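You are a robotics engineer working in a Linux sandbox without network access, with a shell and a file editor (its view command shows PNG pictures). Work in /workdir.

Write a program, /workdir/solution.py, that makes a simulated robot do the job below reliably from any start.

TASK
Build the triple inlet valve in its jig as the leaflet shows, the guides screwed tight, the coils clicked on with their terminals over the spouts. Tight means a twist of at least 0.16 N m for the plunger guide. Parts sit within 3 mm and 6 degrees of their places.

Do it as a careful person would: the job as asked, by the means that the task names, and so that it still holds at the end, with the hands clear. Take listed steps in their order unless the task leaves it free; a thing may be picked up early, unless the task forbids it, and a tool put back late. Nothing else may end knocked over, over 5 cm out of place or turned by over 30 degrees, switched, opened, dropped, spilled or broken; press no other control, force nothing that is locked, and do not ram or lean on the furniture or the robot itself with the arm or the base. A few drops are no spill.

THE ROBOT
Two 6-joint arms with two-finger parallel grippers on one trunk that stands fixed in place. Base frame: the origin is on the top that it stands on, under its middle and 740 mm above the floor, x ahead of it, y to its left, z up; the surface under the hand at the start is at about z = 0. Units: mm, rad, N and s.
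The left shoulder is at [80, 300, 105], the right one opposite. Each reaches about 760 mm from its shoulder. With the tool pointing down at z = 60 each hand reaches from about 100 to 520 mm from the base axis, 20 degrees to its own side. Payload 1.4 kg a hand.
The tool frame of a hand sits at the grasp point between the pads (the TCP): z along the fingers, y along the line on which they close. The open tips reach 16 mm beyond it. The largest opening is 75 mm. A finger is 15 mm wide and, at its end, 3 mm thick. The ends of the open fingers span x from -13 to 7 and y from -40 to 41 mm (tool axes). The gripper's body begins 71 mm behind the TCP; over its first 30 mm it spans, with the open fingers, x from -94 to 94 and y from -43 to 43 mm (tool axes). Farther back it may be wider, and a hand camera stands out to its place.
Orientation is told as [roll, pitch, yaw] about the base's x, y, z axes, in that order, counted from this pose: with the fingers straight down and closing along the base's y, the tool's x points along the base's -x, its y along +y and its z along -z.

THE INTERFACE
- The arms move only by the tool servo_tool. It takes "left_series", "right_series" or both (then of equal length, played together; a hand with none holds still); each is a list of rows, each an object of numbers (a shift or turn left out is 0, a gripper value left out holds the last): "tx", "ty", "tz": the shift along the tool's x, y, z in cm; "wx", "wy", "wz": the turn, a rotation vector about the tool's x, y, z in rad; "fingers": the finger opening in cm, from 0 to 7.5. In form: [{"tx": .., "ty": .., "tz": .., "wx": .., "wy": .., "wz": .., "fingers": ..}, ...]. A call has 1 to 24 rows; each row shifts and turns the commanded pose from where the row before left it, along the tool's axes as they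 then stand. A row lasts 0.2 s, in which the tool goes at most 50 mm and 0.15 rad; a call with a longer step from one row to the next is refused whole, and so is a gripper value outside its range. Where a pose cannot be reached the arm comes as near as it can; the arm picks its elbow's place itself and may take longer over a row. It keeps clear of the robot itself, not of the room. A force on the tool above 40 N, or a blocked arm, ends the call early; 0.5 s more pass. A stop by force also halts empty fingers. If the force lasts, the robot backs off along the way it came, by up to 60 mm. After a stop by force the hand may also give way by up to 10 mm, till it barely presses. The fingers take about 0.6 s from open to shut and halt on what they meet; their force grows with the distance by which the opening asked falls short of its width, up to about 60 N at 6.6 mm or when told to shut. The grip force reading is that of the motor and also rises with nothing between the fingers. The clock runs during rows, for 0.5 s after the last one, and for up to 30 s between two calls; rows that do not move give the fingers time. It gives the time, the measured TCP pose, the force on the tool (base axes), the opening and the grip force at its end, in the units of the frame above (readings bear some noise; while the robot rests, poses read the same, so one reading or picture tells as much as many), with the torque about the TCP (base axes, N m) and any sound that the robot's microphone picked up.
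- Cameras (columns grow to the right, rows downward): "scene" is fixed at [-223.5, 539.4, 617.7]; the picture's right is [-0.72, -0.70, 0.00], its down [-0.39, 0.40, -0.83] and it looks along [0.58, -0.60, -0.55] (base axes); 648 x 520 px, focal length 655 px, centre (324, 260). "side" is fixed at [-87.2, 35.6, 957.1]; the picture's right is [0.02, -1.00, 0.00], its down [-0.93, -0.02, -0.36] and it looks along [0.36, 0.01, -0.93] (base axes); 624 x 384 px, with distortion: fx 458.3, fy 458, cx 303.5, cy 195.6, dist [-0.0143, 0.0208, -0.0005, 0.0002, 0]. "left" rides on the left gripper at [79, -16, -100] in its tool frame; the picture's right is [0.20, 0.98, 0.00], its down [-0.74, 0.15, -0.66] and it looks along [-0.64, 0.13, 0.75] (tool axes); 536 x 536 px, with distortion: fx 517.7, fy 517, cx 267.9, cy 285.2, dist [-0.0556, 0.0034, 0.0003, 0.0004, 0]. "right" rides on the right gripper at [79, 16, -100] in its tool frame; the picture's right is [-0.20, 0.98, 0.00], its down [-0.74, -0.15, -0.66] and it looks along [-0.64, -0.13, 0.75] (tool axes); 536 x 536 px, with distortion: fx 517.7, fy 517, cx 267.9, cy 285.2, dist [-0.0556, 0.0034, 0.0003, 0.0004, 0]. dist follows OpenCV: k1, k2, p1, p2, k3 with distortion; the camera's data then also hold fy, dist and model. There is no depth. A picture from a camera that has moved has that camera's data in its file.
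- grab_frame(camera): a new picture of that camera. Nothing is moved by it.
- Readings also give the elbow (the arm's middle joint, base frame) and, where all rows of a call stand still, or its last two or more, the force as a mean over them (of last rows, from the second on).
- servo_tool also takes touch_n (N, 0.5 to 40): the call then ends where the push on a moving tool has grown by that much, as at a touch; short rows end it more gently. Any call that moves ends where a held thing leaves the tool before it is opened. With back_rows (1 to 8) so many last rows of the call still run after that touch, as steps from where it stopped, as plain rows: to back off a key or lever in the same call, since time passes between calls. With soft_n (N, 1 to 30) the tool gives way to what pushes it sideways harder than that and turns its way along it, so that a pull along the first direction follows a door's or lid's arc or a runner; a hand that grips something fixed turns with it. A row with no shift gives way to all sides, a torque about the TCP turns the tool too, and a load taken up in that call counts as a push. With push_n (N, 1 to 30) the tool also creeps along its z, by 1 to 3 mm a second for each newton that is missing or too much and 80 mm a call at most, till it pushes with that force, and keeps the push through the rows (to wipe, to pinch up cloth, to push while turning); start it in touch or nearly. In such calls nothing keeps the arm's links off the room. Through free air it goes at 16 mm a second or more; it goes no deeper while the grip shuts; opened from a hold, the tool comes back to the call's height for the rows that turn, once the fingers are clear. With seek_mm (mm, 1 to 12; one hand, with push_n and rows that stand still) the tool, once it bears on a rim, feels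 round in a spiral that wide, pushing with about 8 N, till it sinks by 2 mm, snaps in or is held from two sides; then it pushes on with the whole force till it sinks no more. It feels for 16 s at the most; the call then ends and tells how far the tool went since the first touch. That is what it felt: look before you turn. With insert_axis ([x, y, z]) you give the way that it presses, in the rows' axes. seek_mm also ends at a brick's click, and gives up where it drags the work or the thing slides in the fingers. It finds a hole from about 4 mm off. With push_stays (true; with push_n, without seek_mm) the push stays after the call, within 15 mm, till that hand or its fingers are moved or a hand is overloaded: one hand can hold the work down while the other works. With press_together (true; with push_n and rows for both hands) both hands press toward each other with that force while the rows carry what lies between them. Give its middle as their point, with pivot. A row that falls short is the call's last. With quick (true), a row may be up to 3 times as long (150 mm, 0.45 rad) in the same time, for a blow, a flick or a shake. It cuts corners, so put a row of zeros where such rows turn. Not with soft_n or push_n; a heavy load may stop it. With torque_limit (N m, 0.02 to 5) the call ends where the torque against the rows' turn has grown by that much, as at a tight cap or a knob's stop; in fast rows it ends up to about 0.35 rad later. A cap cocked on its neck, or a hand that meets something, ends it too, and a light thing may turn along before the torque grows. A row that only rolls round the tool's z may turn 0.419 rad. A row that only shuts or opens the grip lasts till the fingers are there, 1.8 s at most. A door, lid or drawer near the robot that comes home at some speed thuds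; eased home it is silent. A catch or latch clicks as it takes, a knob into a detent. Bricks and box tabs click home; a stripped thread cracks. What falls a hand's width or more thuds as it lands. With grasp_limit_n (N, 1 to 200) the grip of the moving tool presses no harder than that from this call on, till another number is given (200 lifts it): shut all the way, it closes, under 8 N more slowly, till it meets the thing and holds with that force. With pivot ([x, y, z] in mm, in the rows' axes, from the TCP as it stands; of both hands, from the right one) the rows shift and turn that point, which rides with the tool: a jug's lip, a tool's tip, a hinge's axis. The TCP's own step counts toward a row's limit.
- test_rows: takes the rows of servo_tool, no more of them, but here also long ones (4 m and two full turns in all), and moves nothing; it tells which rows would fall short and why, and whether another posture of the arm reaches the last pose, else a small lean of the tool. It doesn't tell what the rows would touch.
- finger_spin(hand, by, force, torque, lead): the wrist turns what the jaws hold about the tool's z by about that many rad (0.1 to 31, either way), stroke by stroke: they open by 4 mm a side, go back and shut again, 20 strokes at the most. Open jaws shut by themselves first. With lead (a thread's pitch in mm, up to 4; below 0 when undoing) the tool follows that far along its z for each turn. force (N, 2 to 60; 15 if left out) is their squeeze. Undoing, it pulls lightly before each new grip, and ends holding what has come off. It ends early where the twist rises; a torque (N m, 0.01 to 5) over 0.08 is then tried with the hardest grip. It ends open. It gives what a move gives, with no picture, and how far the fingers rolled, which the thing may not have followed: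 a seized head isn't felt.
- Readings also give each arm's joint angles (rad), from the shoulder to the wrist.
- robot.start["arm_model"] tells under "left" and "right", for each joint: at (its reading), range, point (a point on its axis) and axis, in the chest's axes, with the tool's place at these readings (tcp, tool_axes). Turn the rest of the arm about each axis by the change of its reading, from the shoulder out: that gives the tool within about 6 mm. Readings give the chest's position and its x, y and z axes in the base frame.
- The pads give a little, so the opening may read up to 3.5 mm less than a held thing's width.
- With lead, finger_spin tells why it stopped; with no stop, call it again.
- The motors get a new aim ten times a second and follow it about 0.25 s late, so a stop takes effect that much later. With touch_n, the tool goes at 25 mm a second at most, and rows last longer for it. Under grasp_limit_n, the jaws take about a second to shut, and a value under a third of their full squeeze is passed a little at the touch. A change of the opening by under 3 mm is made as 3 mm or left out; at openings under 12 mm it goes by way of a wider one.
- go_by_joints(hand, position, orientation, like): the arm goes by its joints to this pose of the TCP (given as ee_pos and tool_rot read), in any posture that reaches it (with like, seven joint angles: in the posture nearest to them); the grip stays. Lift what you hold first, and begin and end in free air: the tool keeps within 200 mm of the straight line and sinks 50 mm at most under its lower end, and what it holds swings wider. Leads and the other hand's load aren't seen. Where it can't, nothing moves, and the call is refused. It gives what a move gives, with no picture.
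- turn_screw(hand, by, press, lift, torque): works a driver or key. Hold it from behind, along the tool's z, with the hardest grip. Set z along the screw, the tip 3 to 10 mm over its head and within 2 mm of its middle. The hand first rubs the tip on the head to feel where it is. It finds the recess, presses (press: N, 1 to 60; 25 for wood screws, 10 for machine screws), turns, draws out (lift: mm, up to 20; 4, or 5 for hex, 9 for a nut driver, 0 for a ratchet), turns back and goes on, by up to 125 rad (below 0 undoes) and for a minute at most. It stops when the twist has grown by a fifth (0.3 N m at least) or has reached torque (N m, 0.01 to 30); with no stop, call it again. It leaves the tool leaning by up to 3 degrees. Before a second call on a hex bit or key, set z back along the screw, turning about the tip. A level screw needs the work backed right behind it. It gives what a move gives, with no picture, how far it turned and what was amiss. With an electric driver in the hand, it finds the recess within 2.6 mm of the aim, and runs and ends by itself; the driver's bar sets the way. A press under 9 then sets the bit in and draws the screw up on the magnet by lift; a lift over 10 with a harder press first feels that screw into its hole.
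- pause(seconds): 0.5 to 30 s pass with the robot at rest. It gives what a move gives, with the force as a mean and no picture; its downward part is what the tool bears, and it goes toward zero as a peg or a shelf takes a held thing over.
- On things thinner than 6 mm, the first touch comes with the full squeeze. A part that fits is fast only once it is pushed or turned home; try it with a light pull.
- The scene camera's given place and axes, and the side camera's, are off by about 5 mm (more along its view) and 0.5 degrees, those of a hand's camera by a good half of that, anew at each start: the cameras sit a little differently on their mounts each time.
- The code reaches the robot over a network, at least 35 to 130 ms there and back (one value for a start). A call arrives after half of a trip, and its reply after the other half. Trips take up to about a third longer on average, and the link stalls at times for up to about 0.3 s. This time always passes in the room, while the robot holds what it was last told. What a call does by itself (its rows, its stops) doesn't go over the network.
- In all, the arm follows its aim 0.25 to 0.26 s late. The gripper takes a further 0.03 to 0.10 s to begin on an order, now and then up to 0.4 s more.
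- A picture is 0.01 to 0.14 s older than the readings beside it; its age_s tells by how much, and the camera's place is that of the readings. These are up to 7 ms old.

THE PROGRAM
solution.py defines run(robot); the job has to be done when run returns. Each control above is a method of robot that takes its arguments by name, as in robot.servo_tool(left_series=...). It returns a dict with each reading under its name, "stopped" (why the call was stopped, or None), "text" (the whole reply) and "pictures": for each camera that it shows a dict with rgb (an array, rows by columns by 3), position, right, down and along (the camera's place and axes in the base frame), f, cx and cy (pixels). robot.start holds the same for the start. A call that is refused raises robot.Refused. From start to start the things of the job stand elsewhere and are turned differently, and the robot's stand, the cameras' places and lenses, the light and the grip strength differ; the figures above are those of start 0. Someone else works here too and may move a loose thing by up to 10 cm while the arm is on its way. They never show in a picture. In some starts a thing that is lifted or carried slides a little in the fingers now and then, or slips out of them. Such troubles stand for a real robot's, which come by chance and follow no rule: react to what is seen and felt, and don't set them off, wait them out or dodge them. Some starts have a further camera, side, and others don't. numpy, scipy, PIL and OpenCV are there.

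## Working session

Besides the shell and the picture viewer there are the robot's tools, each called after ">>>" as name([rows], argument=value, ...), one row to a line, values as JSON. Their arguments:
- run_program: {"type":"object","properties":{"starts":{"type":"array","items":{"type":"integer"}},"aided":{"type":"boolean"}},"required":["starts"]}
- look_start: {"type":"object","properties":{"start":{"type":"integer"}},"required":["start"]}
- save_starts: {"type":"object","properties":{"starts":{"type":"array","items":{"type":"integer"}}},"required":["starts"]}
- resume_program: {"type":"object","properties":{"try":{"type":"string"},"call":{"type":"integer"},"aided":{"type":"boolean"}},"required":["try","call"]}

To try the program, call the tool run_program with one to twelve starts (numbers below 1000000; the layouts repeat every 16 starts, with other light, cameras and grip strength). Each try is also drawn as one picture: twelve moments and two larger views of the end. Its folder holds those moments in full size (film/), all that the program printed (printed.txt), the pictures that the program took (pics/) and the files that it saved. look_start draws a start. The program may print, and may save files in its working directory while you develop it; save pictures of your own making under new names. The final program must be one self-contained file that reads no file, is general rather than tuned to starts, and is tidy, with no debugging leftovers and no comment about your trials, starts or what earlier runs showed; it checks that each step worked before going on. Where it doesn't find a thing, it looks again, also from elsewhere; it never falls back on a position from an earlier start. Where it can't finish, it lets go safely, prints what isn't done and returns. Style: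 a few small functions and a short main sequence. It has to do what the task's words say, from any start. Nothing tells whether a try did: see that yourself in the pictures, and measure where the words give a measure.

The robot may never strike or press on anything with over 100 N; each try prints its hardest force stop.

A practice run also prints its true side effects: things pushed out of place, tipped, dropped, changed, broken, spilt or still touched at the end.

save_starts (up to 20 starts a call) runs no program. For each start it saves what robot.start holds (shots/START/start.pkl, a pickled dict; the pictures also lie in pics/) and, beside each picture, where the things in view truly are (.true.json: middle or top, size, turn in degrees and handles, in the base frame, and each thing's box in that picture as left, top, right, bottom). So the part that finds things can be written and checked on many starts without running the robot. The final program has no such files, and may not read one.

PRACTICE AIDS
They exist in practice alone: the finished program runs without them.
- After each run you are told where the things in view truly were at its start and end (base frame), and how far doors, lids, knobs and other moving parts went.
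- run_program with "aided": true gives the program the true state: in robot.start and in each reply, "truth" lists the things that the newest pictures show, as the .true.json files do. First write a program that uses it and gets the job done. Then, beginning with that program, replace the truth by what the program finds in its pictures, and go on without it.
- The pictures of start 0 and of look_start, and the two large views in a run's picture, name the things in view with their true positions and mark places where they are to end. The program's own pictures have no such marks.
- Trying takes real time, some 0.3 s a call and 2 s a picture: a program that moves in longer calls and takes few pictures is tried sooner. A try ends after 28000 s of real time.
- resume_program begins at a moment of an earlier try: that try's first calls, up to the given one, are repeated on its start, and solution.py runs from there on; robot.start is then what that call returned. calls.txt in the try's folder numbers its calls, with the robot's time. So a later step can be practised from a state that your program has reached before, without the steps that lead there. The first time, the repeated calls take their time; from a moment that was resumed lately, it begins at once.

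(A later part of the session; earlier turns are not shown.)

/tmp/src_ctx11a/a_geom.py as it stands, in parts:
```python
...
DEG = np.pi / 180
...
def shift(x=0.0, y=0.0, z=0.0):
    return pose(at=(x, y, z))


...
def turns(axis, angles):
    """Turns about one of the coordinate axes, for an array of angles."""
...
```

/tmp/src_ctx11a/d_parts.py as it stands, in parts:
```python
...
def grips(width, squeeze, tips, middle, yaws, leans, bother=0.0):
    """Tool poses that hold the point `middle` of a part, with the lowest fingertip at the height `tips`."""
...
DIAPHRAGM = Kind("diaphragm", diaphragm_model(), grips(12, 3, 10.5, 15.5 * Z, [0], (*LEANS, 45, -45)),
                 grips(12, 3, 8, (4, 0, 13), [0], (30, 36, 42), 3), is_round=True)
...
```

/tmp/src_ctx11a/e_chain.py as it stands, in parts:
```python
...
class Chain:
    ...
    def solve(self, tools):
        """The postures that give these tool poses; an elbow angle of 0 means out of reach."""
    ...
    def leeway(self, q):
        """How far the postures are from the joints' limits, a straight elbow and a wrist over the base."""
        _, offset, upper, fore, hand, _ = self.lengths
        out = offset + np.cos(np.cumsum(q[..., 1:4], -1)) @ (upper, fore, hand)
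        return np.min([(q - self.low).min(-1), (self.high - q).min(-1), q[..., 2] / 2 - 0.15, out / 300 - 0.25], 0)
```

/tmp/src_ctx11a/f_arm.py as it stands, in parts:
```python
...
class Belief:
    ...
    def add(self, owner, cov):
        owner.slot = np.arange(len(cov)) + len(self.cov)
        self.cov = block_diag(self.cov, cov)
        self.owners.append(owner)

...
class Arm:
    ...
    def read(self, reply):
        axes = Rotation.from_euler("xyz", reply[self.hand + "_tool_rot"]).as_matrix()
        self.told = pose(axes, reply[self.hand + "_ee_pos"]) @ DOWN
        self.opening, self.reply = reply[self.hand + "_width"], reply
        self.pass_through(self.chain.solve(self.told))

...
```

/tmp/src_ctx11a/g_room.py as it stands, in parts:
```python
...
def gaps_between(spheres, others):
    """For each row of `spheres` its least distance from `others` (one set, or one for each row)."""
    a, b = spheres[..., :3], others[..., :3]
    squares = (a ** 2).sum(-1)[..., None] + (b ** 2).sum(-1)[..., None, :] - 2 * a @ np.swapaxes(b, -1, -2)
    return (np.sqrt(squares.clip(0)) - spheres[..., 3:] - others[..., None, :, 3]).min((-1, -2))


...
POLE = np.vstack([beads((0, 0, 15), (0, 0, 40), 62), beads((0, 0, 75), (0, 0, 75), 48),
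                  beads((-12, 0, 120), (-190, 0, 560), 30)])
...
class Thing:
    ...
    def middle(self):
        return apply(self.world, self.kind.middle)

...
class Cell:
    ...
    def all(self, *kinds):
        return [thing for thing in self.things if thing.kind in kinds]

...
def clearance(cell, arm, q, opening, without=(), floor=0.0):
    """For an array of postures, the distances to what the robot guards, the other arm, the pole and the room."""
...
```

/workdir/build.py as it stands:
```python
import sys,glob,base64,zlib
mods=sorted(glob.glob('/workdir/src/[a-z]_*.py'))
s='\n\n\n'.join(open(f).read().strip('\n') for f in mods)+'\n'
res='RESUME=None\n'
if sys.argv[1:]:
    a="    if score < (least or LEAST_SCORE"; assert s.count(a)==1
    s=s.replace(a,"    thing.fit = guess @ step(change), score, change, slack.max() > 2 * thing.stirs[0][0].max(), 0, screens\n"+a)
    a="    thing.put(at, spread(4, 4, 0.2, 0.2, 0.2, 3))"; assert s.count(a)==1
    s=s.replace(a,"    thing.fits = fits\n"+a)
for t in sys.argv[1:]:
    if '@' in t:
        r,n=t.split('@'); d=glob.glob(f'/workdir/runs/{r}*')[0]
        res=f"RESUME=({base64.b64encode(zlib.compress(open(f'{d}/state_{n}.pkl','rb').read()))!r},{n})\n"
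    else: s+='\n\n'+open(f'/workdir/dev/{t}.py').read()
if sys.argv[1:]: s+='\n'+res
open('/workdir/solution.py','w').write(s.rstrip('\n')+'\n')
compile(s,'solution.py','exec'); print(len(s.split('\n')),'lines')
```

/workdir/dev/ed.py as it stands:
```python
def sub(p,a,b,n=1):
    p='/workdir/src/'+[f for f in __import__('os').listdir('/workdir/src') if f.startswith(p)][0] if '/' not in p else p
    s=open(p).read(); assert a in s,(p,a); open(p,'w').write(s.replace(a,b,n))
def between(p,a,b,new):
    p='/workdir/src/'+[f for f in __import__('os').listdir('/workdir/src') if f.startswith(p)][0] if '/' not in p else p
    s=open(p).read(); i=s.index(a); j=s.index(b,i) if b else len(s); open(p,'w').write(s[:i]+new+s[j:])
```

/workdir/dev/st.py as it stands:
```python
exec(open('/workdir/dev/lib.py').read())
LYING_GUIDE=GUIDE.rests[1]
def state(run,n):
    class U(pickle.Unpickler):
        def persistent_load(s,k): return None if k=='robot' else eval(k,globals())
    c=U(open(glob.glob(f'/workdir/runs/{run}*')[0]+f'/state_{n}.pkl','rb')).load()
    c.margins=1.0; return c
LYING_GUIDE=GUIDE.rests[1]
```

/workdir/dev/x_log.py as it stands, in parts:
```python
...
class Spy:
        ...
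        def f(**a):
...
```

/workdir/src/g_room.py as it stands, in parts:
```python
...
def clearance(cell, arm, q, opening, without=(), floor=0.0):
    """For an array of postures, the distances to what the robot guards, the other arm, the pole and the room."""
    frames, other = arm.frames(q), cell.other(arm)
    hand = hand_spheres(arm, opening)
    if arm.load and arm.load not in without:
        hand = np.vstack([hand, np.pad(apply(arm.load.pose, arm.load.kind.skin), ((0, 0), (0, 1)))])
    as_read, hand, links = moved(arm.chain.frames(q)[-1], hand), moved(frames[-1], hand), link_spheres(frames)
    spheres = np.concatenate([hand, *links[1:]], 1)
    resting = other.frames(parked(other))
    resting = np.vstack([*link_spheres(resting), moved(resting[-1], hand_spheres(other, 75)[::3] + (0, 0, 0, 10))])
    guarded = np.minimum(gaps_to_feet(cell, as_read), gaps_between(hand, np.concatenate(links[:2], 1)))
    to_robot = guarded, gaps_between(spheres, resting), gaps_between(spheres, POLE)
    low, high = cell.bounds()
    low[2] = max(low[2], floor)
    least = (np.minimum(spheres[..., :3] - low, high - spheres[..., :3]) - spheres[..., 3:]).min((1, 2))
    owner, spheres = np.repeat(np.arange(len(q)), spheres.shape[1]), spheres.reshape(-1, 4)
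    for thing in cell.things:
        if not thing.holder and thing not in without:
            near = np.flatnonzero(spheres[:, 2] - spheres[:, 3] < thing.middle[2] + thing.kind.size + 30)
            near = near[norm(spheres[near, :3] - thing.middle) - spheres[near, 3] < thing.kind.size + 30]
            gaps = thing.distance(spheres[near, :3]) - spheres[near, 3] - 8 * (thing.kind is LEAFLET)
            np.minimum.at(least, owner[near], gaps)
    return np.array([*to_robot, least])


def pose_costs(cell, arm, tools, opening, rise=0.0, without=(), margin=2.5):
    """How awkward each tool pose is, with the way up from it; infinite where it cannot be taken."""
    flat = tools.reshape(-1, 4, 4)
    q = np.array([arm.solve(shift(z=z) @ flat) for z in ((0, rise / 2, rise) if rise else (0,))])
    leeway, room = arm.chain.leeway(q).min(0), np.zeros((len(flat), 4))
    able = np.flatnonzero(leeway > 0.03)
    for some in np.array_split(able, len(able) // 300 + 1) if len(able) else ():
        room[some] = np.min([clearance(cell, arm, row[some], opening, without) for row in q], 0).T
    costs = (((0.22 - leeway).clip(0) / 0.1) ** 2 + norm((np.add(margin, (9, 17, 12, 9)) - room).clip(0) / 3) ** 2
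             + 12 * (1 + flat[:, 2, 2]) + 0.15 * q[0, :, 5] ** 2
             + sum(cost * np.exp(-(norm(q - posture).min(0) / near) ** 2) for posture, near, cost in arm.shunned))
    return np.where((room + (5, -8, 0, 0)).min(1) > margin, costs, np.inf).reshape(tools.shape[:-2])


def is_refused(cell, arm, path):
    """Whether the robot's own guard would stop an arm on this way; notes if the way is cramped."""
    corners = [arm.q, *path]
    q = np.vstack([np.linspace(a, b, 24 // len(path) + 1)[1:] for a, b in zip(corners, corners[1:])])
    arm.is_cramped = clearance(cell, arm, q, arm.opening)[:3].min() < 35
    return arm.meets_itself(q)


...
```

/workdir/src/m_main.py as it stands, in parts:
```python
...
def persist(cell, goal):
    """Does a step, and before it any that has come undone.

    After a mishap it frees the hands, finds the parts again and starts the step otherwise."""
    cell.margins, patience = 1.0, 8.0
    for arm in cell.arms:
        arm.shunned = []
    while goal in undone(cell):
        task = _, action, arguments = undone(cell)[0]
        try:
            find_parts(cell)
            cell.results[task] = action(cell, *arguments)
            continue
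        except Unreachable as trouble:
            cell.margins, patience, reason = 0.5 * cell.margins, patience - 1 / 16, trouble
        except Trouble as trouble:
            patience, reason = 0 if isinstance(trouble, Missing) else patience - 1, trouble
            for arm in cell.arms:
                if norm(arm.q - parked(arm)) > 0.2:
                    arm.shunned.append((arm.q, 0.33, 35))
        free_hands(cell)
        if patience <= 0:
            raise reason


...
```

```bash
cd /workdir && python3 - <<'E'
exec(open('/workdir/dev/ed.py').read())
sub('g',"to_robot = guarded, gaps_between(spheres, resting), gaps_between(spheres, POLE)","to_robot = guarded, gaps_between(spheres, resting) - 10, gaps_between(spheres, POLE)")
sub('g',"np.add(margin, (9, 17, 12, 9))","np.add(margin, (9, 7, 12, 9))")
sub('g',"(room + (5, -8, 0, 0))","(room + (5, 0, 0, 0))")
sub('g',"""    corners = [arm.q, *path]
    q = np.vstack([np.linspace(a, b, 24 // len(path) + 1)[1:] for a, b in zip(corners, corners[1:])])
""","""    corners, shares = [arm.q, *path], np.sin(np.linspace(0, np.pi / 2, 24 // len(path) + 1)[1:, None]) ** 2
    q = np.vstack([a + shares * (b - a) for a, b in zip(corners, corners[1:])])
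""")
sub('m',"cell.margins, patience = 1.0, 8.0","cell.margins, patience = 1.0, 12.0")
E
cat dev/x_steps.py; (cat dev/x_full.py; echo 'STEPS[:]=STEPS[:4]') > dev/x_four.py; python3 build.py x_log x_four; grep -n "clearance(" src/*.py
```

```text
import pickle
def run(robot):
    b=Belief(); log=[]
    a=Arm(robot,'right',b)
    q0=a.chain.solve(shift(300,-100,90)@turn(Z*.9)@DOWN)
    a.send(np.linspace(a.q,q0,12))
    def go(tag,cs):
        a.send(cs); log.append((tag,np.array(cs[-1]),a.q.copy(),a.told,a.chain.frames(cs[-1])[-1],a.reply['right_joint angles']))
    go('s',[q0])
    rng=np.random.default_rng(0)
    B=BAND
    styles={'run1':[-3.5,-3.5,0,0],'run2':[-4,-4,-2,-.7,0,0],'run3':[-3,-3,-2.2,-1.5,-1,-.5,0,0],'dith1':[2,-2,1.8,-1.6,1.4,-1.2,1,-.8,.6,-.4,0],
       'dith2':[1.6,1.6,-1.4,-1.4,1.2,1.2,-1,-1,.8,.8,-.6,-.6,0],'dith3':list(np.linspace(2.4,.5,22)*(-1)**np.arange(22))+[0]}
    for name,ks in styles.items():
        for i in range(14):
            c=q0+rng.uniform(-.003,.003,6)
            go(name,[c+k*B for k in ks])
    pickle.dump(log,open('log.pkl','wb'))
2090 lines
src/g_room.py:151:def clearance(cell, arm, q, opening, without=(), floor=0.0):
src/g_room.py:183:        room[some] = np.min([clearance(cell, arm, row[some], opening, without) for row in q], 0).T
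src/g_room.py:194:    arm.is_cramped = clearance(cell, arm, q, arm.opening)[:3].min() < 35
src/g_room.py:201:    cramped = clearance(cell, arm, ends, arm.opening, floor=STRAY_HEIGHT)[:, None] - 3
src/g_room.py:206:        return in_range & (clearance(cell, arm, q, arm.opening, floor=STRAY_HEIGHT) > wanted).all(0)
src/m_main.py:140:        if arm.opening < 70 and clearance(cell, arm, arm.q[None], 75).min() > 10:
```

>>> run_program(starts=[488,440,504,520,536,552,568,584,600,616,632,648], aided=true)

```text
start 488: the program ran to its end; ended at 460 s after 315 calls; force stops 0; side effects: none; picture: runs/051_start488/film.png
truly, at the start (base frame, mm): valve body middle [30.0, 473.0, 17.0], turned 152.0 degrees; diaphragm middle [316.0, 237.0, 10.0], turned 172.0 degrees; diaphragm middle [5.0, 228.0, 10.0], turned 106.0 degrees; diaphragm middle [302.0, 300.0, 10.0], turned 43.0 degrees; plunger guide middle [457.0, -153.0, 14.0], turned -46.0 degrees; coil middle [113.0, -3.0, 12.0], turned -141.0 degrees; plunger guide middle [370.0, -190.0, 14.0], turned -49.0 degrees; coil middle [321.0, -31.0, 12.0], turned -39.0 degrees; plunger guide middle [134.0, -115.0, 14.0], turned -140.0 degrees; coil middle [316.0, 150.0, 12.0], turned 24.0 degrees; leaflet middle [466.0, 283.0, 133.0], turned -91.0 degrees
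truly, at the end (base frame, mm): valve body middle [203.0, 200.0, 25.0], turned -90.0 degrees; diaphragm middle [204.0, 146.0, 44.0], turned -156.0 degrees; diaphragm middle [204.0, 256.0, 44.0], turned -149.0 degrees; diaphragm middle [204.0, 201.0, 44.0], turned 80.0 degrees; plunger guide middle [457.0, -153.0, 14.0], turned -46.0 degrees; coil middle [113.0, -3.0, 12.0], turned -141.0 degrees; plunger guide middle [370.0, -190.0, 14.0], turned -49.0 degrees; coil middle [321.0, -31.0, 12.0], turned -39.0 degrees; plunger guide middle [134.0, -115.0, 14.0], turned -140.0 degrees; coil middle [316.0, 150.0, 12.0], turned 24.0 degrees; leaflet middle [466.0, 283.0, 133.0], turned -91.0 degrees

start 440: the program ran to its end; ended at 3201 s after 3700 calls; force stops 0; side effects: none; picture: runs/051_start440/film.png
truly, at the start (base frame, mm): valve body middle [30.0, 473.0, 17.0], turned 152.0 degrees; diaphragm middle [316.0, 237.0, 10.0], turned 172.0 degrees; plunger middle [175.0, 35.0, 20.0], turned -90.0 degrees; diaphragm middle [5.0, 228.0, 10.0], turned 106.0 degrees; plunger middle [215.0, 35.0, 20.0], turned -90.0 degrees; diaphragm middle [302.0, 300.0, 10.0], turned 43.0 degrees; plunger middle [255.0, 35.0, 20.0], turned -90.0 degrees; plunger guide middle [457.0, -153.0, 14.0], turned -46.0 degrees; coil middle [113.0, -3.0, 12.0], turned -141.0 degrees; plunger guide middle [370.0, -190.0, 14.0], turned -49.0 degrees; coil middle [321.0, -31.0, 12.0], turned -39.0 degrees; plunger guide middle [134.0, -115.0, 14.0], turned -140.0 degrees; coil middle [316.0, 150.0, 12.0], turned 24.0 degrees; leaflet middle [466.0, 283.0, 133.0], turned -91.0 degrees
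truly, at the end (base frame, mm): valve body middle [203.0, 200.0, 25.0], turned -90.0 degrees; diaphragm middle [205.0, 200.0, 44.0], turned -143.0 degrees; plunger middle [175.0, 35.0, 20.0], turned -90.0 degrees; diaphragm middle [14.0, 226.0, 10.0], turned 99.0 degrees; plunger middle [215.0, 35.0, 20.0], turned -90.0 degrees; diaphragm middle [204.0, 144.0, 44.0], turned 67.0 degrees; plunger middle [255.0, 35.0, 20.0], turned -90.0 degrees; plunger guide middle [457.0, -153.0, 14.0], turned -46.0 degrees; coil middle [113.0, -3.0, 12.0], turned -141.0 degrees; plunger guide middle [370.0, -190.0, 14.0], turned -49.0 degrees; coil middle [321.0, -31.0, 12.0], turned -39.0 degrees; plunger guide middle [134.0, -115.0, 14.0], turned -140.0 degrees; coil middle [316.0, 150.0, 12.0], turned 24.0 degrees; leaflet middle [466.0, 283.0, 133.0], turned -91.0 degrees
Stopped, as there is no free way for the arm. Not done: put in the left diaphragm

start 504: the program ran to its end; ended at 1072 s after 1011 calls; force stops 0; side effects: none; picture: runs/051_start504/film.png
truly, at the start (base frame, mm): valve body middle [30.0, 473.0, 17.0], turned 152.0 degrees; diaphragm middle [316.0, 237.0, 10.0], turned 172.0 degrees; plunger middle [175.0, 35.0, 20.0], turned -90.0 degrees; diaphragm middle [5.0, 228.0, 10.0], turned 106.0 degrees; plunger middle [215.0, 35.0, 20.0], turned -90.0 degrees; diaphragm middle [302.0, 300.0, 10.0], turned 43.0 degrees; plunger guide middle [457.0, -153.0, 14.0], turned -46.0 degrees; coil middle [113.0, -3.0, 12.0], turned -141.0 degrees; plunger guide middle [370.0, -190.0, 14.0], turned -49.0 degrees; coil middle [321.0, -31.0, 12.0], turned -39.0 degrees; plunger guide middle [134.0, -115.0, 14.0], turned -140.0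 degrees; coil middle [316.0, 150.0, 12.0], turned 24.0 degrees; leaflet middle [466.0, 283.0, 133.0], turned -91.0 degrees
truly, at the end (base frame, mm): valve body middle [203.0, 199.0, 25.0], turned -90.0 degrees; diaphragm middle [205.0, 200.0, 44.0], turned -141.0 degrees; plunger middle [175.0, 35.0, 20.0], turned -90.0 degrees; diaphragm middle [204.0, 255.0, 44.0], turned 8.0 degrees; plunger middle [215.0, 35.0, 20.0], turned -90.0 degrees; diaphragm middle [205.0, 144.0, 44.0], turned -47.0 degrees; plunger guide middle [457.0, -153.0, 14.0], turned -46.0 degrees; coil middle [113.0, -3.0, 12.0], turned -141.0 degrees; plunger guide middle [370.0, -190.0, 14.0], turned -49.0 degrees; coil middle [321.0, -31.0, 12.0], turned -39.0 degrees; plunger guide middle [134.0, -115.0, 14.0], turned -140.0 degrees; coil middle [316.0, 150.0, 12.0], turned 24.0 degrees; leaflet middle [466.0, 283.0, 133.0], turned -91.0 degrees

start 520: the program ran to its end; ended at 734 s after 626 calls; force stops 0; side effects: none; picture: runs/051_start520/film.png
truly, at the start (base frame, mm): valve body middle [30.0, 473.0, 17.0], turned 152.0 degrees; diaphragm middle [316.0, 237.0, 10.0], turned 172.0 degrees; diaphragm middle [5.0, 228.0, 10.0], turned 106.0 degrees; plunger middle [215.0, 35.0, 20.0], turned -90.0 degrees; diaphragm middle [302.0, 300.0, 10.0], turned 43.0 degrees; plunger guide middle [457.0, -153.0, 14.0], turned -46.0 degrees; coil middle [113.0, -3.0, 12.0], turned -141.0 degrees; plunger guide middle [370.0, -190.0, 14.0], turned -49.0 degrees; coil middle [321.0, -31.0, 12.0], turned -39.0 degrees; plunger guide middle [134.0, -115.0, 14.0], turned -140.0 degrees; coil middle [316.0, 150.0, 12.0], turned 24.0 degrees; leaflet middle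 [466.0, 283.0, 133.0], turned -91.0 degrees
truly, at the end (base frame, mm): valve body middle [203.0, 200.0, 25.0], turned -90.0 degrees; diaphragm middle [205.0, 200.0, 44.0], turned -141.0 degrees; diaphragm middle [204.0, 255.0, 44.0], turned -148.0 degrees; plunger middle [215.0, 35.0, 20.0], turned -90.0 degrees; diaphragm middle [205.0, 145.0, 44.0], turned -66.0 degrees; plunger guide middle [457.0, -153.0, 14.0], turned -46.0 degrees; coil middle [113.0, -3.0, 12.0], turned -141.0 degrees; plunger guide middle [370.0, -190.0, 14.0], turned -49.0 degrees; coil middle [321.0, -31.0, 12.0], turned -39.0 degrees; plunger guide middle [134.0, -115.0, 14.0], turned -140.0 degrees; coil middle [316.0, 150.0, 12.0], turned 24.0 degrees; leaflet middle [466.0, 283.0, 133.0], turned -91.0 degrees

start 536: the program ran to its end; ended at 813 s after 745 calls; force stops 0; side effects: none; picture: runs/051_start536/film.png
truly, at the start (base frame, mm): valve body middle [30.0, 473.0, 17.0], turned 152.0 degrees; diaphragm middle [316.0, 237.0, 10.0], turned 172.0 degrees; plunger middle [175.0, 35.0, 20.0], turned -90.0 degrees; diaphragm middle [5.0, 228.0, 10.0], turned 106.0 degrees; plunger middle [215.0, 35.0, 20.0], turned -90.0 degrees; diaphragm middle [302.0, 300.0, 10.0], turned 43.0 degrees; plunger middle [255.0, 35.0, 20.0], turned -90.0 degrees; plunger guide middle [457.0, -153.0, 14.0], turned -46.0 degrees; coil middle [113.0, -3.0, 12.0], turned -141.0 degrees; plunger guide middle [370.0, -190.0, 14.0], turned -49.0 degrees; coil middle [321.0, -31.0, 12.0], turned -39.0 degrees; plunger guide middle [134.0, -115.0, 14.0], turned -140.0 degrees; coil middle [316.0, 150.0, 12.0], turned 24.0 degrees; leaflet middle [466.0, 283.0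, 133.0], turned -91.0 degrees
truly, at the end (base frame, mm): valve body middle [204.0, 200.0, 25.0], turned -90.0 degrees; diaphragm middle [205.0, 145.0, 44.0], turned -157.0 degrees; plunger middle [175.0, 35.0, 20.0], turned -90.0 degrees; diaphragm middle [205.0, 256.0, 44.0], turned 129.0 degrees; plunger middle [215.0, 35.0, 20.0], turned -90.0 degrees; diaphragm middle [206.0, 199.0, 44.0], turned -51.0 degrees; plunger middle [255.0, 35.0, 20.0], turned -90.0 degrees; plunger guide middle [457.0, -153.0, 14.0], turned -46.0 degrees; coil middle [113.0, -3.0, 12.0], turned -141.0 degrees; plunger guide middle [370.0, -190.0, 14.0], turned -49.0 degrees; coil middle [321.0, -31.0, 12.0], turned -39.0 degrees; plunger guide middle [134.0, -115.0, 14.0], turned -140.0 degrees; coil middle [316.0, 150.0, 12.0], turned 24.0 degrees; leaflet middle [466.0, 283.0, 133.0], turned -91.0 degrees

start 552: the program ran to its end; ended at 791 s after 711 calls; force stops 0; side effects: none; picture: runs/051_start552/film.png
truly, at the start (base frame, mm): valve body middle [30.0, 473.0, 17.0], turned 152.0 degrees; diaphragm middle [316.0, 237.0, 10.0], turned 172.0 degrees; diaphragm middle [5.0, 228.0, 10.0], turned 106.0 degrees; diaphragm middle [302.0, 300.0, 10.0], turned 43.0 degrees; plunger guide middle [457.0, -153.0, 14.0], turned -46.0 degrees; coil middle [113.0, -3.0, 12.0], turned -141.0 degrees; plunger guide middle [370.0, -190.0, 14.0], turned -49.0 degrees; coil middle [321.0, -31.0, 12.0], turned -39.0 degrees; plunger guide middle [134.0, -115.0, 14.0], turned -140.0 degrees; coil middle [316.0, 150.0, 12.0], turned 24.0 degrees; leaflet middle [466.0, 283.0, 133.0], turned -91.0 degrees
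truly, at the end (base frame, mm): valve body middle [204.0, 199.0, 25.0], turned -90.0 degrees; diaphragm middle [206.0, 145.0, 44.0], turned -158.0 degrees; plunger middle [175.0, 35.0, 20.0], turned -90.0 degrees; diaphragm middle [207.0, 254.0, 44.0], turned 38.0 degrees; plunger middle [215.0, 35.0, 20.0], turned -90.0 degrees; diaphragm middle [205.0, 199.0, 44.0], turned 82.0 degrees; plunger middle [255.0, 35.0, 20.0], turned -90.0 degrees; plunger guide middle [457.0, -153.0, 14.0], turned -46.0 degrees; coil middle [113.0, -3.0, 12.0], turned -141.0 degrees; plunger guide middle [370.0, -190.0, 14.0], turned -49.0 degrees; coil middle [321.0, -31.0, 12.0], turned -39.0 degrees; plunger guide middle [134.0, -115.0, 14.0], turned -140.0 degrees; coil middle [316.0, 150.0, 12.0], turned 24.0 degrees; leaflet middle [466.0, 283.0, 133.0], turned -91.0 degrees

start 568: the program ran to its end; ended at 416 s after 291 calls; force stops 1, the hardest at 40 N; side effects: none; picture: runs/051_start568/film.png
truly, at the start (base frame, mm): valve body middle [30.0, 473.0, 17.0], turned 152.0 degrees; diaphragm middle [316.0, 237.0, 10.0], turned 172.0 degrees; diaphragm middle [5.0, 228.0, 10.0], turned 106.0 degrees; plunger middle [215.0, 35.0, 20.0], turned -90.0 degrees; diaphragm middle [302.0, 300.0, 10.0], turned 43.0 degrees; plunger guide middle [457.0, -153.0, 14.0], turned -46.0 degrees; coil middle [113.0, -3.0, 12.0], turned -141.0 degrees; plunger guide middle [370.0, -190.0, 14.0], turned -49.0 degrees; coil middle [321.0, -31.0, 12.0], turned -39.0 degrees; plunger guide middle [134.0, -115.0, 14.0], turned -140.0 degrees; coil middle [316.0, 150.0, 12.0], turned 24.0 degrees; leaflet middle [466.0, 283.0, 133.0], turned -91.0 degrees
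truly, at the end (base frame, mm): valve body middle [203.0, 200.0, 25.0], turned -90.0 degrees; diaphragm middle [204.0, 200.0, 44.0], turned -142.0 degrees; diaphragm middle [204.0, 254.0, 44.0], turned 19.0 degrees; plunger middle [215.0, 35.0, 20.0], turned -90.0 degrees; diaphragm middle [205.0, 144.0, 44.0], turned 68.0 degrees; plunger guide middle [457.0, -153.0, 14.0], turned -46.0 degrees; coil middle [113.0, -3.0, 12.0], turned -141.0 degrees; plunger guide middle [370.0, -190.0, 14.0], turned -49.0 degrees; coil middle [321.0, -31.0, 12.0], turned -39.0 degrees; plunger guide middle [134.0, -115.0, 14.0], turned -140.0 degrees; coil middle [316.0, 150.0, 12.0], turned 24.0 degrees; leaflet middle [466.0, 283.0, 133.0], turned -91.0 degrees

start 584: the program ran to its end; ended at 2538 s after 2807 calls; force stops 0; side effects: none; picture: runs/051_start584/film.png
truly, at the start (base frame, mm): valve body middle [30.0, 473.0, 17.0], turned 152.0 degrees; diaphragm middle [316.0, 237.0, 10.0], turned 172.0 degrees; diaphragm middle [5.0, 228.0, 10.0], turned 106.0 degrees; plunger middle [215.0, 35.0, 20.0], turned -90.0 degrees; diaphragm middle [302.0, 300.0, 10.0], turned 43.0 degrees; plunger middle [255.0, 35.0, 20.0], turned -90.0 degrees; plunger guide middle [457.0, -153.0, 14.0], turned -46.0 degrees; coil middle [113.0, -3.0, 12.0], turned -141.0 degrees; plunger guide middle [370.0, -190.0, 14.0], turned -49.0 degrees; coil middle [321.0, -31.0, 12.0], turned -39.0 degrees; plunger guide middle [134.0, -115.0, 14.0], turned -140.0 degrees; coil middle [316.0, 150.0, 12.0], turned 24.0 degrees; leaflet middle [466.0, 283.0, 133.0], turned -91.0 degrees
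truly, at the end (base frame, mm): valve body middle [204.0, 199.0, 25.0], turned -90.0 degrees; diaphragm middle [205.0, 144.0, 44.0], turned -157.0 degrees; diaphragm middle [12.0, 226.0, 10.0], turned 110.0 degrees; plunger middle [215.0, 35.0, 20.0], turned -90.0 degrees; diaphragm middle [206.0, 200.0, 44.0], turned 79.0 degrees; plunger middle [255.0, 35.0, 20.0], turned -90.0 degrees; plunger guide middle [457.0, -153.0, 14.0], turned -46.0 degrees; coil middle [113.0, -3.0, 12.0], turned -141.0 degrees; plunger guide middle [370.0, -190.0, 14.0], turned -49.0 degrees; coil middle [321.0, -31.0, 12.0], turned -39.0 degrees; plunger guide middle [134.0, -115.0, 14.0], turned -140.0 degrees; coil middle [316.0, 150.0, 12.0], turned 24.0 degrees; leaflet middle [466.0, 283.0, 133.0], turned -91.0 degrees
Stopped, as there is no free way for the arm. Not done: put in the left diaphragm

start 600: the program ran to its end; ended at 620 s after 452 calls; force stops 0; side effects: none; picture: runs/051_start600/film.png
truly, at the start (base frame, mm): valve body middle [30.0, 473.0, 17.0], turned 152.0 degrees; diaphragm middle [316.0, 237.0, 10.0], turned 172.0 degrees; diaphragm middle [5.0, 228.0, 10.0], turned 106.0 degrees; diaphragm middle [302.0, 300.0, 10.0], turned 43.0 degrees; plunger guide middle [457.0, -153.0, 14.0], turned -46.0 degrees; coil middle [113.0, -3.0, 12.0], turned -141.0 degrees; plunger guide middle [370.0, -190.0, 14.0], turned -49.0 degrees; coil middle [321.0, -31.0, 12.0], turned -39.0 degrees; plunger guide middle [134.0, -115.0, 14.0], turned -140.0 degrees; coil middle [316.0, 150.0, 12.0], turned 24.0 degrees; leaflet middle [466.0, 283.0, 133.0], turned -91.0 degrees
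truly, at the end (base frame, mm): valve body middle [203.0, 200.0, 25.0], turned -90.0 degrees; diaphragm middle [204.0, 146.0, 44.0], turned -156.0 degrees; diaphragm middle [204.0, 255.0, 44.0], turned 22.0 degrees; diaphragm middle [204.0, 200.0, 44.0], turned -32.0 degrees; plunger guide middle [457.0, -153.0, 14.0], turned -46.0 degrees; coil middle [113.0, -3.0, 12.0], turned -141.0 degrees; plunger guide middle [370.0, -190.0, 14.0], turned -49.0 degrees; coil middle [321.0, -31.0, 12.0], turned -39.0 degrees; plunger guide middle [134.0, -115.0, 14.0], turned -140.0 degrees; coil middle [316.0, 150.0, 12.0], turned 24.0 degrees; leaflet middle [466.0, 283.0, 133.0], turned -91.0 degrees

start 616: the program ran to its end; ended at 1827 s after 1362 calls; force stops 0; side effects: none; picture: runs/051_start616/film.png
truly, at the start (base frame, mm): valve body middle [30.0, 473.0, 17.0], turned 152.0 degrees; diaphragm middle [316.0, 237.0, 10.0], turned 172.0 degrees; diaphragm middle [5.0, 228.0, 10.0], turned 106.0 degrees; diaphragm middle [302.0, 300.0, 10.0], turned 43.0 degrees; plunger guide middle [457.0, -153.0, 14.0], turned -46.0 degrees; coil middle [113.0, -3.0, 12.0], turned -141.0 degrees; plunger guide middle [370.0, -190.0, 14.0], turned -49.0 degrees; coil middle [321.0, -31.0, 12.0], turned -39.0 degrees; plunger guide middle [134.0, -115.0, 14.0], turned -140.0 degrees; coil middle [316.0, 150.0, 12.0], turned 24.0 degrees; leaflet middle [466.0, 283.0, 133.0], turned -91.0 degrees
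truly, at the end (base frame, mm): valve body middle [204.0, 199.0, 25.0], turned -90.0 degrees; diaphragm middle [205.0, 199.0, 44.0], turned -143.0 degrees; plunger middle [175.0, 35.0, 20.0], turned -90.0 degrees; diaphragm middle [13.0, 250.0, 10.0], turned 99.0 degrees; plunger middle [215.0, 35.0, 20.0], turned -90.0 degrees; diaphragm middle [204.0, 144.0, 44.0], turned 68.0 degrees; plunger middle [255.0, 35.0, 20.0], turned -90.0 degrees; plunger guide middle [457.0, -153.0, 14.0], turned -46.0 degrees; coil middle [113.0, -3.0, 12.0], turned -141.0 degrees; plunger guide middle [370.0, -190.0, 14.0], turned -49.0 degrees; coil middle [321.0, -31.0, 12.0], turned -39.0 degrees; plunger guide middle [134.0, -115.0, 14.0], turned -140.0 degrees; coil middle [316.0, 150.0, 12.0], turned 24.0 degrees; leaflet middle [466.0, 283.0, 133.0], turned -91.0 degrees
Stopped, as the diaphragm cannot be gripped where it is. Not done: put in the left diaphragm

start 632: the program ran to its end; ended at 467 s after 319 calls; force stops 0; side effects: none; picture: runs/051_start632/film.png
truly, at the start (base frame, mm): valve body middle [30.0, 473.0, 17.0], turned 152.0 degrees; diaphragm middle [316.0, 237.0, 10.0], turned 172.0 degrees; diaphragm middle [5.0, 228.0, 10.0], turned 106.0 degrees; diaphragm middle [302.0, 300.0, 10.0], turned 43.0 degrees; plunger guide middle [457.0, -153.0, 14.0], turned -46.0 degrees; coil middle [113.0, -3.0, 12.0], turned -141.0 degrees; plunger guide middle [370.0, -190.0, 14.0], turned -49.0 degrees; coil middle [321.0, -31.0, 12.0], turned -39.0 degrees; plunger guide middle [134.0, -115.0, 14.0], turned -140.0 degrees; coil middle [316.0, 150.0, 12.0], turned 24.0 degrees; leaflet middle [466.0, 283.0, 133.0], turned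 -91.0 degrees
truly, at the end (base frame, mm): valve body middle [204.0, 199.0, 25.0], turned -90.0 degrees; diaphragm middle [206.0, 200.0, 44.0], turned -141.0 degrees; diaphragm middle [205.0, 254.0, 44.0], turned 37.0 degrees; diaphragm middle [206.0, 144.0, 44.0], turned -66.0 degrees; plunger guide middle [457.0, -153.0, 14.0], turned -46.0 degrees; coil middle [113.0, -3.0, 12.0], turned -141.0 degrees; plunger guide middle [370.0, -190.0, 14.0], turned -49.0 degrees; coil middle [321.0, -31.0, 12.0], turned -39.0 degrees; plunger guide middle [134.0, -115.0, 14.0], turned -140.0 degrees; coil middle [316.0, 150.0, 12.0], turned 24.0 degrees; leaflet middle [466.0, 283.0, 133.0], turned -91.0 degrees

start 648: the program ran to its end; ended at 1812 s after 1833 calls; force stops 0; side effects: none; picture: runs/051_start648/film.png
truly, at the start (base frame, mm): valve body middle [30.0, 473.0, 17.0], turned 152.0 degrees; diaphragm middle [316.0, 237.0, 10.0], turned 172.0 degrees; diaphragm middle [5.0, 228.0, 10.0], turned 106.0 degrees; diaphragm middle [302.0, 300.0, 10.0], turned 43.0 degrees; plunger guide middle [457.0, -153.0, 14.0], turned -46.0 degrees; coil middle [113.0, -3.0, 12.0], turned -141.0 degrees; plunger guide middle [370.0, -190.0, 14.0], turned -49.0 degrees; coil middle [321.0, -31.0, 12.0], turned -39.0 degrees; plunger guide middle [134.0, -115.0, 14.0], turned -140.0 degrees; coil middle [316.0, 150.0, 12.0], turned 24.0 degrees; leaflet middle [466.0, 283.0, 133.0], turned -91.0 degrees
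truly, at the end (base frame, mm): valve body middle [204.0, 200.0, 25.0], turned -90.0 degrees; diaphragm middle [206.0, 144.0, 44.0], turned -156.0 degrees; diaphragm middle [206.0, 255.0, 44.0], turned 55.0 degrees; diaphragm middle [206.0, 200.0, 44.0], turned 82.0 degrees; plunger guide middle [457.0, -153.0, 14.0], turned -46.0 degrees; coil middle [113.0, -3.0, 12.0], turned -141.0 degrees; plunger guide middle [370.0, -190.0, 14.0], turned -49.0 degrees; coil middle [321.0, -31.0, 12.0], turned -39.0 degrees; plunger guide middle [134.0, -115.0, 14.0], turned -140.0 degrees; coil middle [316.0, 150.0, 12.0], turned 24.0 degrees; leaflet middle [466.0, 283.0, 133.0], turned -91.0 degrees
```

```bash
cd /workdir; for r in 440 584 616 648 504 568; do echo == $r; awk '/STEP fit_diaphragm \(55/{on=1} /STEP fit_plunger/{on=0} on' runs/051_start$r/log.txt | sed 's/^\[ *\([0-9]*\)[^]]*\] *\(.*\)/\2 #\1/' | awk '/^pick/{n++; p=$2" "$4" "$5; s=""} /^glide/{g=$0; sub(/ F .*/,"",g)} /^settle/{s=$0; sub(/.*->/,"",s)} /^fingers 0 /{print n,p,"|",g,"| settle",s,"|",$4,$NF} /TROUBLE in pick/&&!/free way/{print n,p,$0} /^>>.*force/{print}' | cut -c1-190 | head -14; done
```

```text
== 440
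1 left 5. 231. | glide [ -5. 231.  26.] err (-2.4 -1.1 0.1 -0.2 0.3 0.0) | settle  (-2.3 -1.2 0.1 -0.3 0.3 0.0) 1 #252 | 0.0 #253
1 left 5. 231. !! TROUBLE in pick : the fingers did not close on the diaphragm #253
4 right 5. 231. !! TROUBLE in pick : the hand could not go where it should #307
7 left 12. 228. !! TROUBLE in pick : the hand could not go where it should #380
== 584
4 right 4. 230. | glide [  0. 222.  27.] err (-0.6 2.4 10.1 1.0 0.3 0.4) | settle  (-1.0 3.0 10.7 1.1 0.4 0.4) 1 #316 | 0.0 #317
4 right 4. 230. !! TROUBLE in pick : the fingers did not close on the diaphragm #317
13 left 5. 229. | glide [ -6. 230.  26.] err (-1.2 -2.3 2.6 -0.2 0.3 0.1) | settle  (-1.2 -1.1 4.5 0.2 -0.6 0.3) 16 #573 | 0.0 #574
13 left 5. 229. !! TROUBLE in pick : the fingers did not close on the diaphragm #574
23 right 4. 230. !! TROUBLE in pick : the hand could not go where it should #828
29 left 7. 229. !! TROUBLE in pick : the arm was stopped on its way #982
30 left 7. 229. !! TROUBLE in pick : the arm was stopped on its way #996
32 left 7. 229. !! TROUBLE in pick : the hand could not go where it should #1043
== 616
4 right 4. 229. | glide [  1. 221.  27.] err (-0.7 0.9 4.1 0.3 0.0 0.2) | settle  (-2.4 1.2 2.6 0.4 0.1 0.3) 5 #347 | 0.0 #348
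4 right 4. 229. !! TROUBLE in pick : the fingers did not close on the diaphragm #348
8 right 6. 229. | glide [  2. 220.  26.] err (0.4 -1.5 -0.9 -0.5 0.2 0.1) | settle  (-0.7 -0.5 0.6 -0.2 0.3 0.4) 8 #486 | 0.0 #487
8 right 6. 229. !! TROUBLE in pick : the fingers did not close on the diaphragm #487
13 left 5. 230. | glide [ -6. 243.  26.] err (-4.0 -7.0 3.6 -0.1 -0.1 0.1) | settle  (-5.3 -7.2 3.3 -0.3 -0.0 0.1) 1 #623 | 0.0 #624
13 left 5. 230. !! TROUBLE in pick : the fingers did not close on the diaphragm #624
17 right 5. 243. | glide [  7. 234.  27.] err (-5.9 0.4 14.3 -0.0 1.1 1.0) | settle  (-7.2 0.6 14.3 -0.0 1.2 1.1) 1 #737 | 0.0 #738
17 right 5. 243. !! TROUBLE in pick : the fingers did not close on the diaphragm #738
18 right 10. 243. | glide [  3. 237.  27.] err (-2.9 0.8 9.6 -0.2 0.4 0.6) | settle  (-4.5 0.1 2.6 0.1 0.4 0.5) 11 #791 | 0.0 #792
18 right 10. 243. !! TROUBLE in pick : the fingers did not close on the diaphragm #792
28 left 9. 244. !! TROUBLE in pick : the hand could not go where it should #1028
== 648
22 left 7. 231. !! TROUBLE in pick : the hand could not go where it should #802
38 right 5. 231. | glide [  1. 221.  26.] err (6.1 8.7 40.8 5.3 -1.5 -1.7) | settle  (7.9 10.5 43.2 4.5 -1.7 -2.9) 7 #1209 | 0.0 #1210
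38 right 5. 231. !! TROUBLE in pick : the fingers did not close on the diaphragm #1210
40 right 3. 231. | glide [  1. 225.  28.] err (-2.6 -2.6 8.0 -0.8 0.6 0.0) | settle  (-4.0 -2.8 7.5 -0.9 0.7 0.1) 1 #1275 | 0.0 #1276
40 right 3. 231. !! TROUBLE in pick : the fingers did not close on the diaphragm #1276
49 left 5. 231. | glide [ -6. 233.  26.] err (-4.6 4.2 6.6 0.2 0.3 0.1) | settle  (-0.9 4.2 4.9 0.2 -0.2 0.0) 5 #1528 | 0.0 #1529
49 left 5. 231. !! TROUBLE in pick : the fingers did not close on the diaphragm #1529
53 right 5. 231. | glide [  1. 222.  27.] err (7.8 7.2 40.8 4.7 -1.9 -1.5) | settle  (9.7 9.1 42.8 4.1 -1.8 -2.4) 3 #1638 | 0.0 #1639
53 right 5. 231. !! TROUBLE in pick : the fingers did not close on the diaphragm #1639
58 right 3. 231. | glide [ -1. 226.  28.] err (-2.6 -1.1 3.6 0.4 0.1 0.3) | settle  (-3.7 -0.7 3.5 0.4 0.2 0.3) 1 #1771 | 8.0 #1772
59 left 267. -147. | glide [ 273. -141.   27.] err (-0.2 0.4 2.8 0.2 -0.2 0.0) | settle  (-0.0 0.8 1.3 0.3 0.0 0.1) 8 #1809 | 7.2 #1810
== 504
6 right 2. 230. | glide [ -0. 220.  26.] err (-0.9 1.8 8.7 0.9 0.3 0.1) | settle  (-1.4 2.1 8.8 0.9 0.3 0.1) 1 #357 | 0.0 #358
6 right 2. 230. !! TROUBLE in pick : the fingers did not close on the diaphragm #358
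27 left 3. 229. | glide [-13. 229.  24.] err (-0.7 0.4 0.0 0.0 0.1 -0.1) | settle  (-1.1 0.4 -0.1 0.2 0.2 0.0) 16 #945 | 6.4 #946
28 left 427. 10.] | glide [250. 428.  27.] err (-0.5 -0.1 0.1 0.0 -0.1 -0.2) | settle  (0.3 -0.8 0.1 0.0 -0.1 -0.2) 0 #979 | 7.3 #980
== 568
1 left 3. 231. | glide [ -7. 231.  26.] err (-2.4 -0.7 5.1 -0.1 0.7 0.2) | settle  (-0.3 0.1 0.5 0.2 -0.2 0.3) 6 #255 | 7.2 #256
```

```bash
cd /workdir && cat > dev/t45.py <<'E'
exec(open('/workdir/dev/st.py').read())
import os
leans=(10,20,30,36,40,45); spins=np.arange(150,256,7.5)
for s in (440,584,616,648,504,488):
  run=f'051_start{s}'; n=max(int(f[6:-4]) for f in os.listdir('runs/'+run) if f.startswith('state_'))
  c=state(run,n); d=[t for t in c.all(DIAPHRAGM) if not t.done][0]; arm=c.arms[0]; print(s,d.middle)
  for aside,op in ((0,18),(0,75),(8,75),(14,75),(20,75),(26,75)):
    g=grips(12,3,8,14*Z,[0],leans)
    tools=(shift(*d.middle[:2])@turns(Z,spins*DEG)@g.holds[:,None]@shift(0,aside)).reshape(-1,4,4)
    q=np.array([arm.solve(shift(z=z)@tools) for z in (0,15,30)]); lee=arm.chain.leeway(q).min(0)
    room=np.min([clearance(c,arm,row,op,[d]) for row in q],0).T
    m=np.where(lee>0.03,room[:,0]+5,-99); m=np.where(room[:,1:].min(1)>2,m,-99)
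    o=np.argsort(-m)[:3]
    print('   ',aside,op,[f'{m[i]:.1f} lean{leans[i//len(spins)]} spin{spins[i%len(spins)]}' for i in o])
E
python3 dev/t45.py; grep -n -B3 -A3 "force" runs/051_start568/log.txt | cut -c1-260 | head -30
```

```text
440 [  4.66 231.05  10.4 ]
    0 18 ['7.1 lean40 spin180.0', '6.4 lean36 spin180.0', '6.0 lean40 spin172.5']
    0 75 ['8.8 lean40 spin187.5', '7.7 lean40 spin180.0', '7.2 lean36 spin180.0']
    8 75 ['13.0 lean40 spin195.0', '11.9 lean40 spin187.5', '11.3 lean36 spin187.5']
    14 75 ['15.2 lean40 spin202.5', '14.5 lean40 spin195.0', '14.0 lean36 spin195.0']
    20 75 ['16.4 lean40 spin210.0', '15.6 lean40 spin202.5', '15.1 lean36 spin202.5']
    26 75 ['16.8 lean40 spin217.5', '15.3 lean40 spin210.0', '14.8 lean36 spin210.0']
584 [  4.42 229.82  10.41]
    0 18 ['7.1 lean40 spin180.0', '6.4 lean36 spin180.0', '5.9 lean40 spin172.5']
    0 75 ['7.8 lean40 spin187.5', '7.6 lean40 spin180.0', '6.6 lean36 spin180.0']
    8 75 ['11.9 lean40 spin195.0', '11.7 lean40 spin187.5', '11.0 lean40 spin202.5']
    14 75 ['14.4 lean40 spin195.0', '14.3 lean40 spin202.5', '12.9 lean36 spin195.0']
    20 75 ['15.8 lean40 spin210.0', '15.6 lean40 spin202.5', '14.5 lean36 spin202.5']
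    26 75 ['16.3 lean40 spin217.5', '15.3 lean40 spin210.0', '14.7 lean36 spin210.0']
616 [  4.49 229.41  10.41]
    0 18 ['7.3 lean40 spin180.0', '6.6 lean36 spin180.0', '6.0 lean40 spin172.5']
    0 75 ['8.6 lean40 spin187.5', '7.5 lean36 spin187.5', '7.1 lean40 spin180.0']
    8 75 ['13.4 lean40 spin195.0', '11.7 lean40 spin187.5', '11.0 lean36 spin187.5']
    14 75 ['15.3 lean40 spin202.5', '14.3 lean40 spin195.0', '13.7 lean36 spin195.0']
    20 75 ['16.1 lean40 spin210.0', '15.5 lean40 spin202.5', '14.9 lean36 spin202.5']
    26 75 ['16.4 lean40 spin217.5', '15.2 lean40 spin210.0', '14.6 lean36 spin210.0']
648 [  6.67 231.17  10.4 ]
    0 18 ['4.9 lean40 spin180.0', '4.2 lean36 spin180.0', '3.9 lean40 spin172.5']
    0 75 ['5.8 lean40 spin180.0', '5.3 lean40 spin195.0', '5.3 lean40 spin187.5']
    8 75 ['9.9 lean40 spin187.5', '9.4 lean40 spin195.0', '8.6 lean40 spin202.5']
    14 75 ['12.5 lean40 spin195.0', '11.1 lean40 spin202.5', '10.4 lean36 spin195.0']
    20 75 ['13.6 lean40 spin202.5', '12.2 lean40 spin210.0', '11.8 lean36 spin202.5']
    26 75 ['13.2 lean40 spin210.0', '12.7 lean40 spin217.5', '12.6 lean36 spin210.0']
504 [  2.25 229.67  10.4 ]
    0 18 ['5.8 lean40 spin180.0', '5.2 lean40 spin187.5', '5.1 lean40 spin172.5']
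    0 75 ['5.8 lean40 spin180.0', '5.6 lean40 spin195.0', '5.5 lean40 spin187.5']
    8 75 ['10.3 lean40 spin187.5', '9.5 lean40 spin195.0', '8.6 lean40 spin202.5']
    14 75 ['12.6 lean40 spin195.0', '11.1 lean40 spin202.5', '10.5 lean36 spin195.0']
    20 75 ['13.9 lean40 spin202.5', '12.3 lean40 spin210.0', '12.0 lean40 spin195.0']
    26 75 ['14.5 lean40 spin210.0', '12.8 lean36 spin210.0', '12.8 lean40 spin217.5']
488 [  2.31 227.98  10.41]
    0 18 ['7.1 lean40 spin180.0', '6.0 lean36 spin180.0', '5.9 lean40 spin187.5']
    0 75 ['7.4 lean40 spin180.0', '7.2 lean40 spin187.5', '6.6 lean40 spin195.0']
    8 75 ['11.6 lean40 spin187.5', '11.2 lean40 spin195.0', '10.5 lean40 spin202.5']
    14 75 ['14.2 lean40 spin195.0', '12.9 lean40 spin202.5', '12.1 lean40 spin210.0']
    20 75 ['15.5 lean40 spin202.5', '14.1 lean40 spin210.0', '13.5 lean36 spin202.5']
    26 75 ['15.2 lean40 spin210.0', '14.8 lean40 spin217.5', '14.4 lean36 spin210.0']
176-[ 155   305s]   close_on left diaphragm@[301. 301.  10.]
177-[ 156   306s]      see diaphragm ok s=0.72  (-0.3 0.5 0.9 -0.0 -0.0 0.0)
178-[ 157   307s]      settle (1.0 -0.6 1.6 -0.0 -0.2 0.0) -> (-0.1 -0.2 -0.5 0.1 0.4 0.3) 1
179:[ 158   308s]       >> servo_tool {'grasp_limit_n': 3} stopped in row 3 (left hand): the force on the tool passed its limit at 40 N (the readings are from after the stop); the commanded pose is now the measured one stops so far: 1, the hardest at 40 N | st
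180-[ 159   310s]       >> servo_tool {'grasp_limit_n': 3} None stops so far: 1, the hardest at 40 N
181-[ 159   310s]      fingers 0 -> 6.6 6.5 crept [ 0.3  -0.05  1.32]
182-[ 160   312s]      >> servo_tool {} None stops so far: 1, the hardest at 40 N
```

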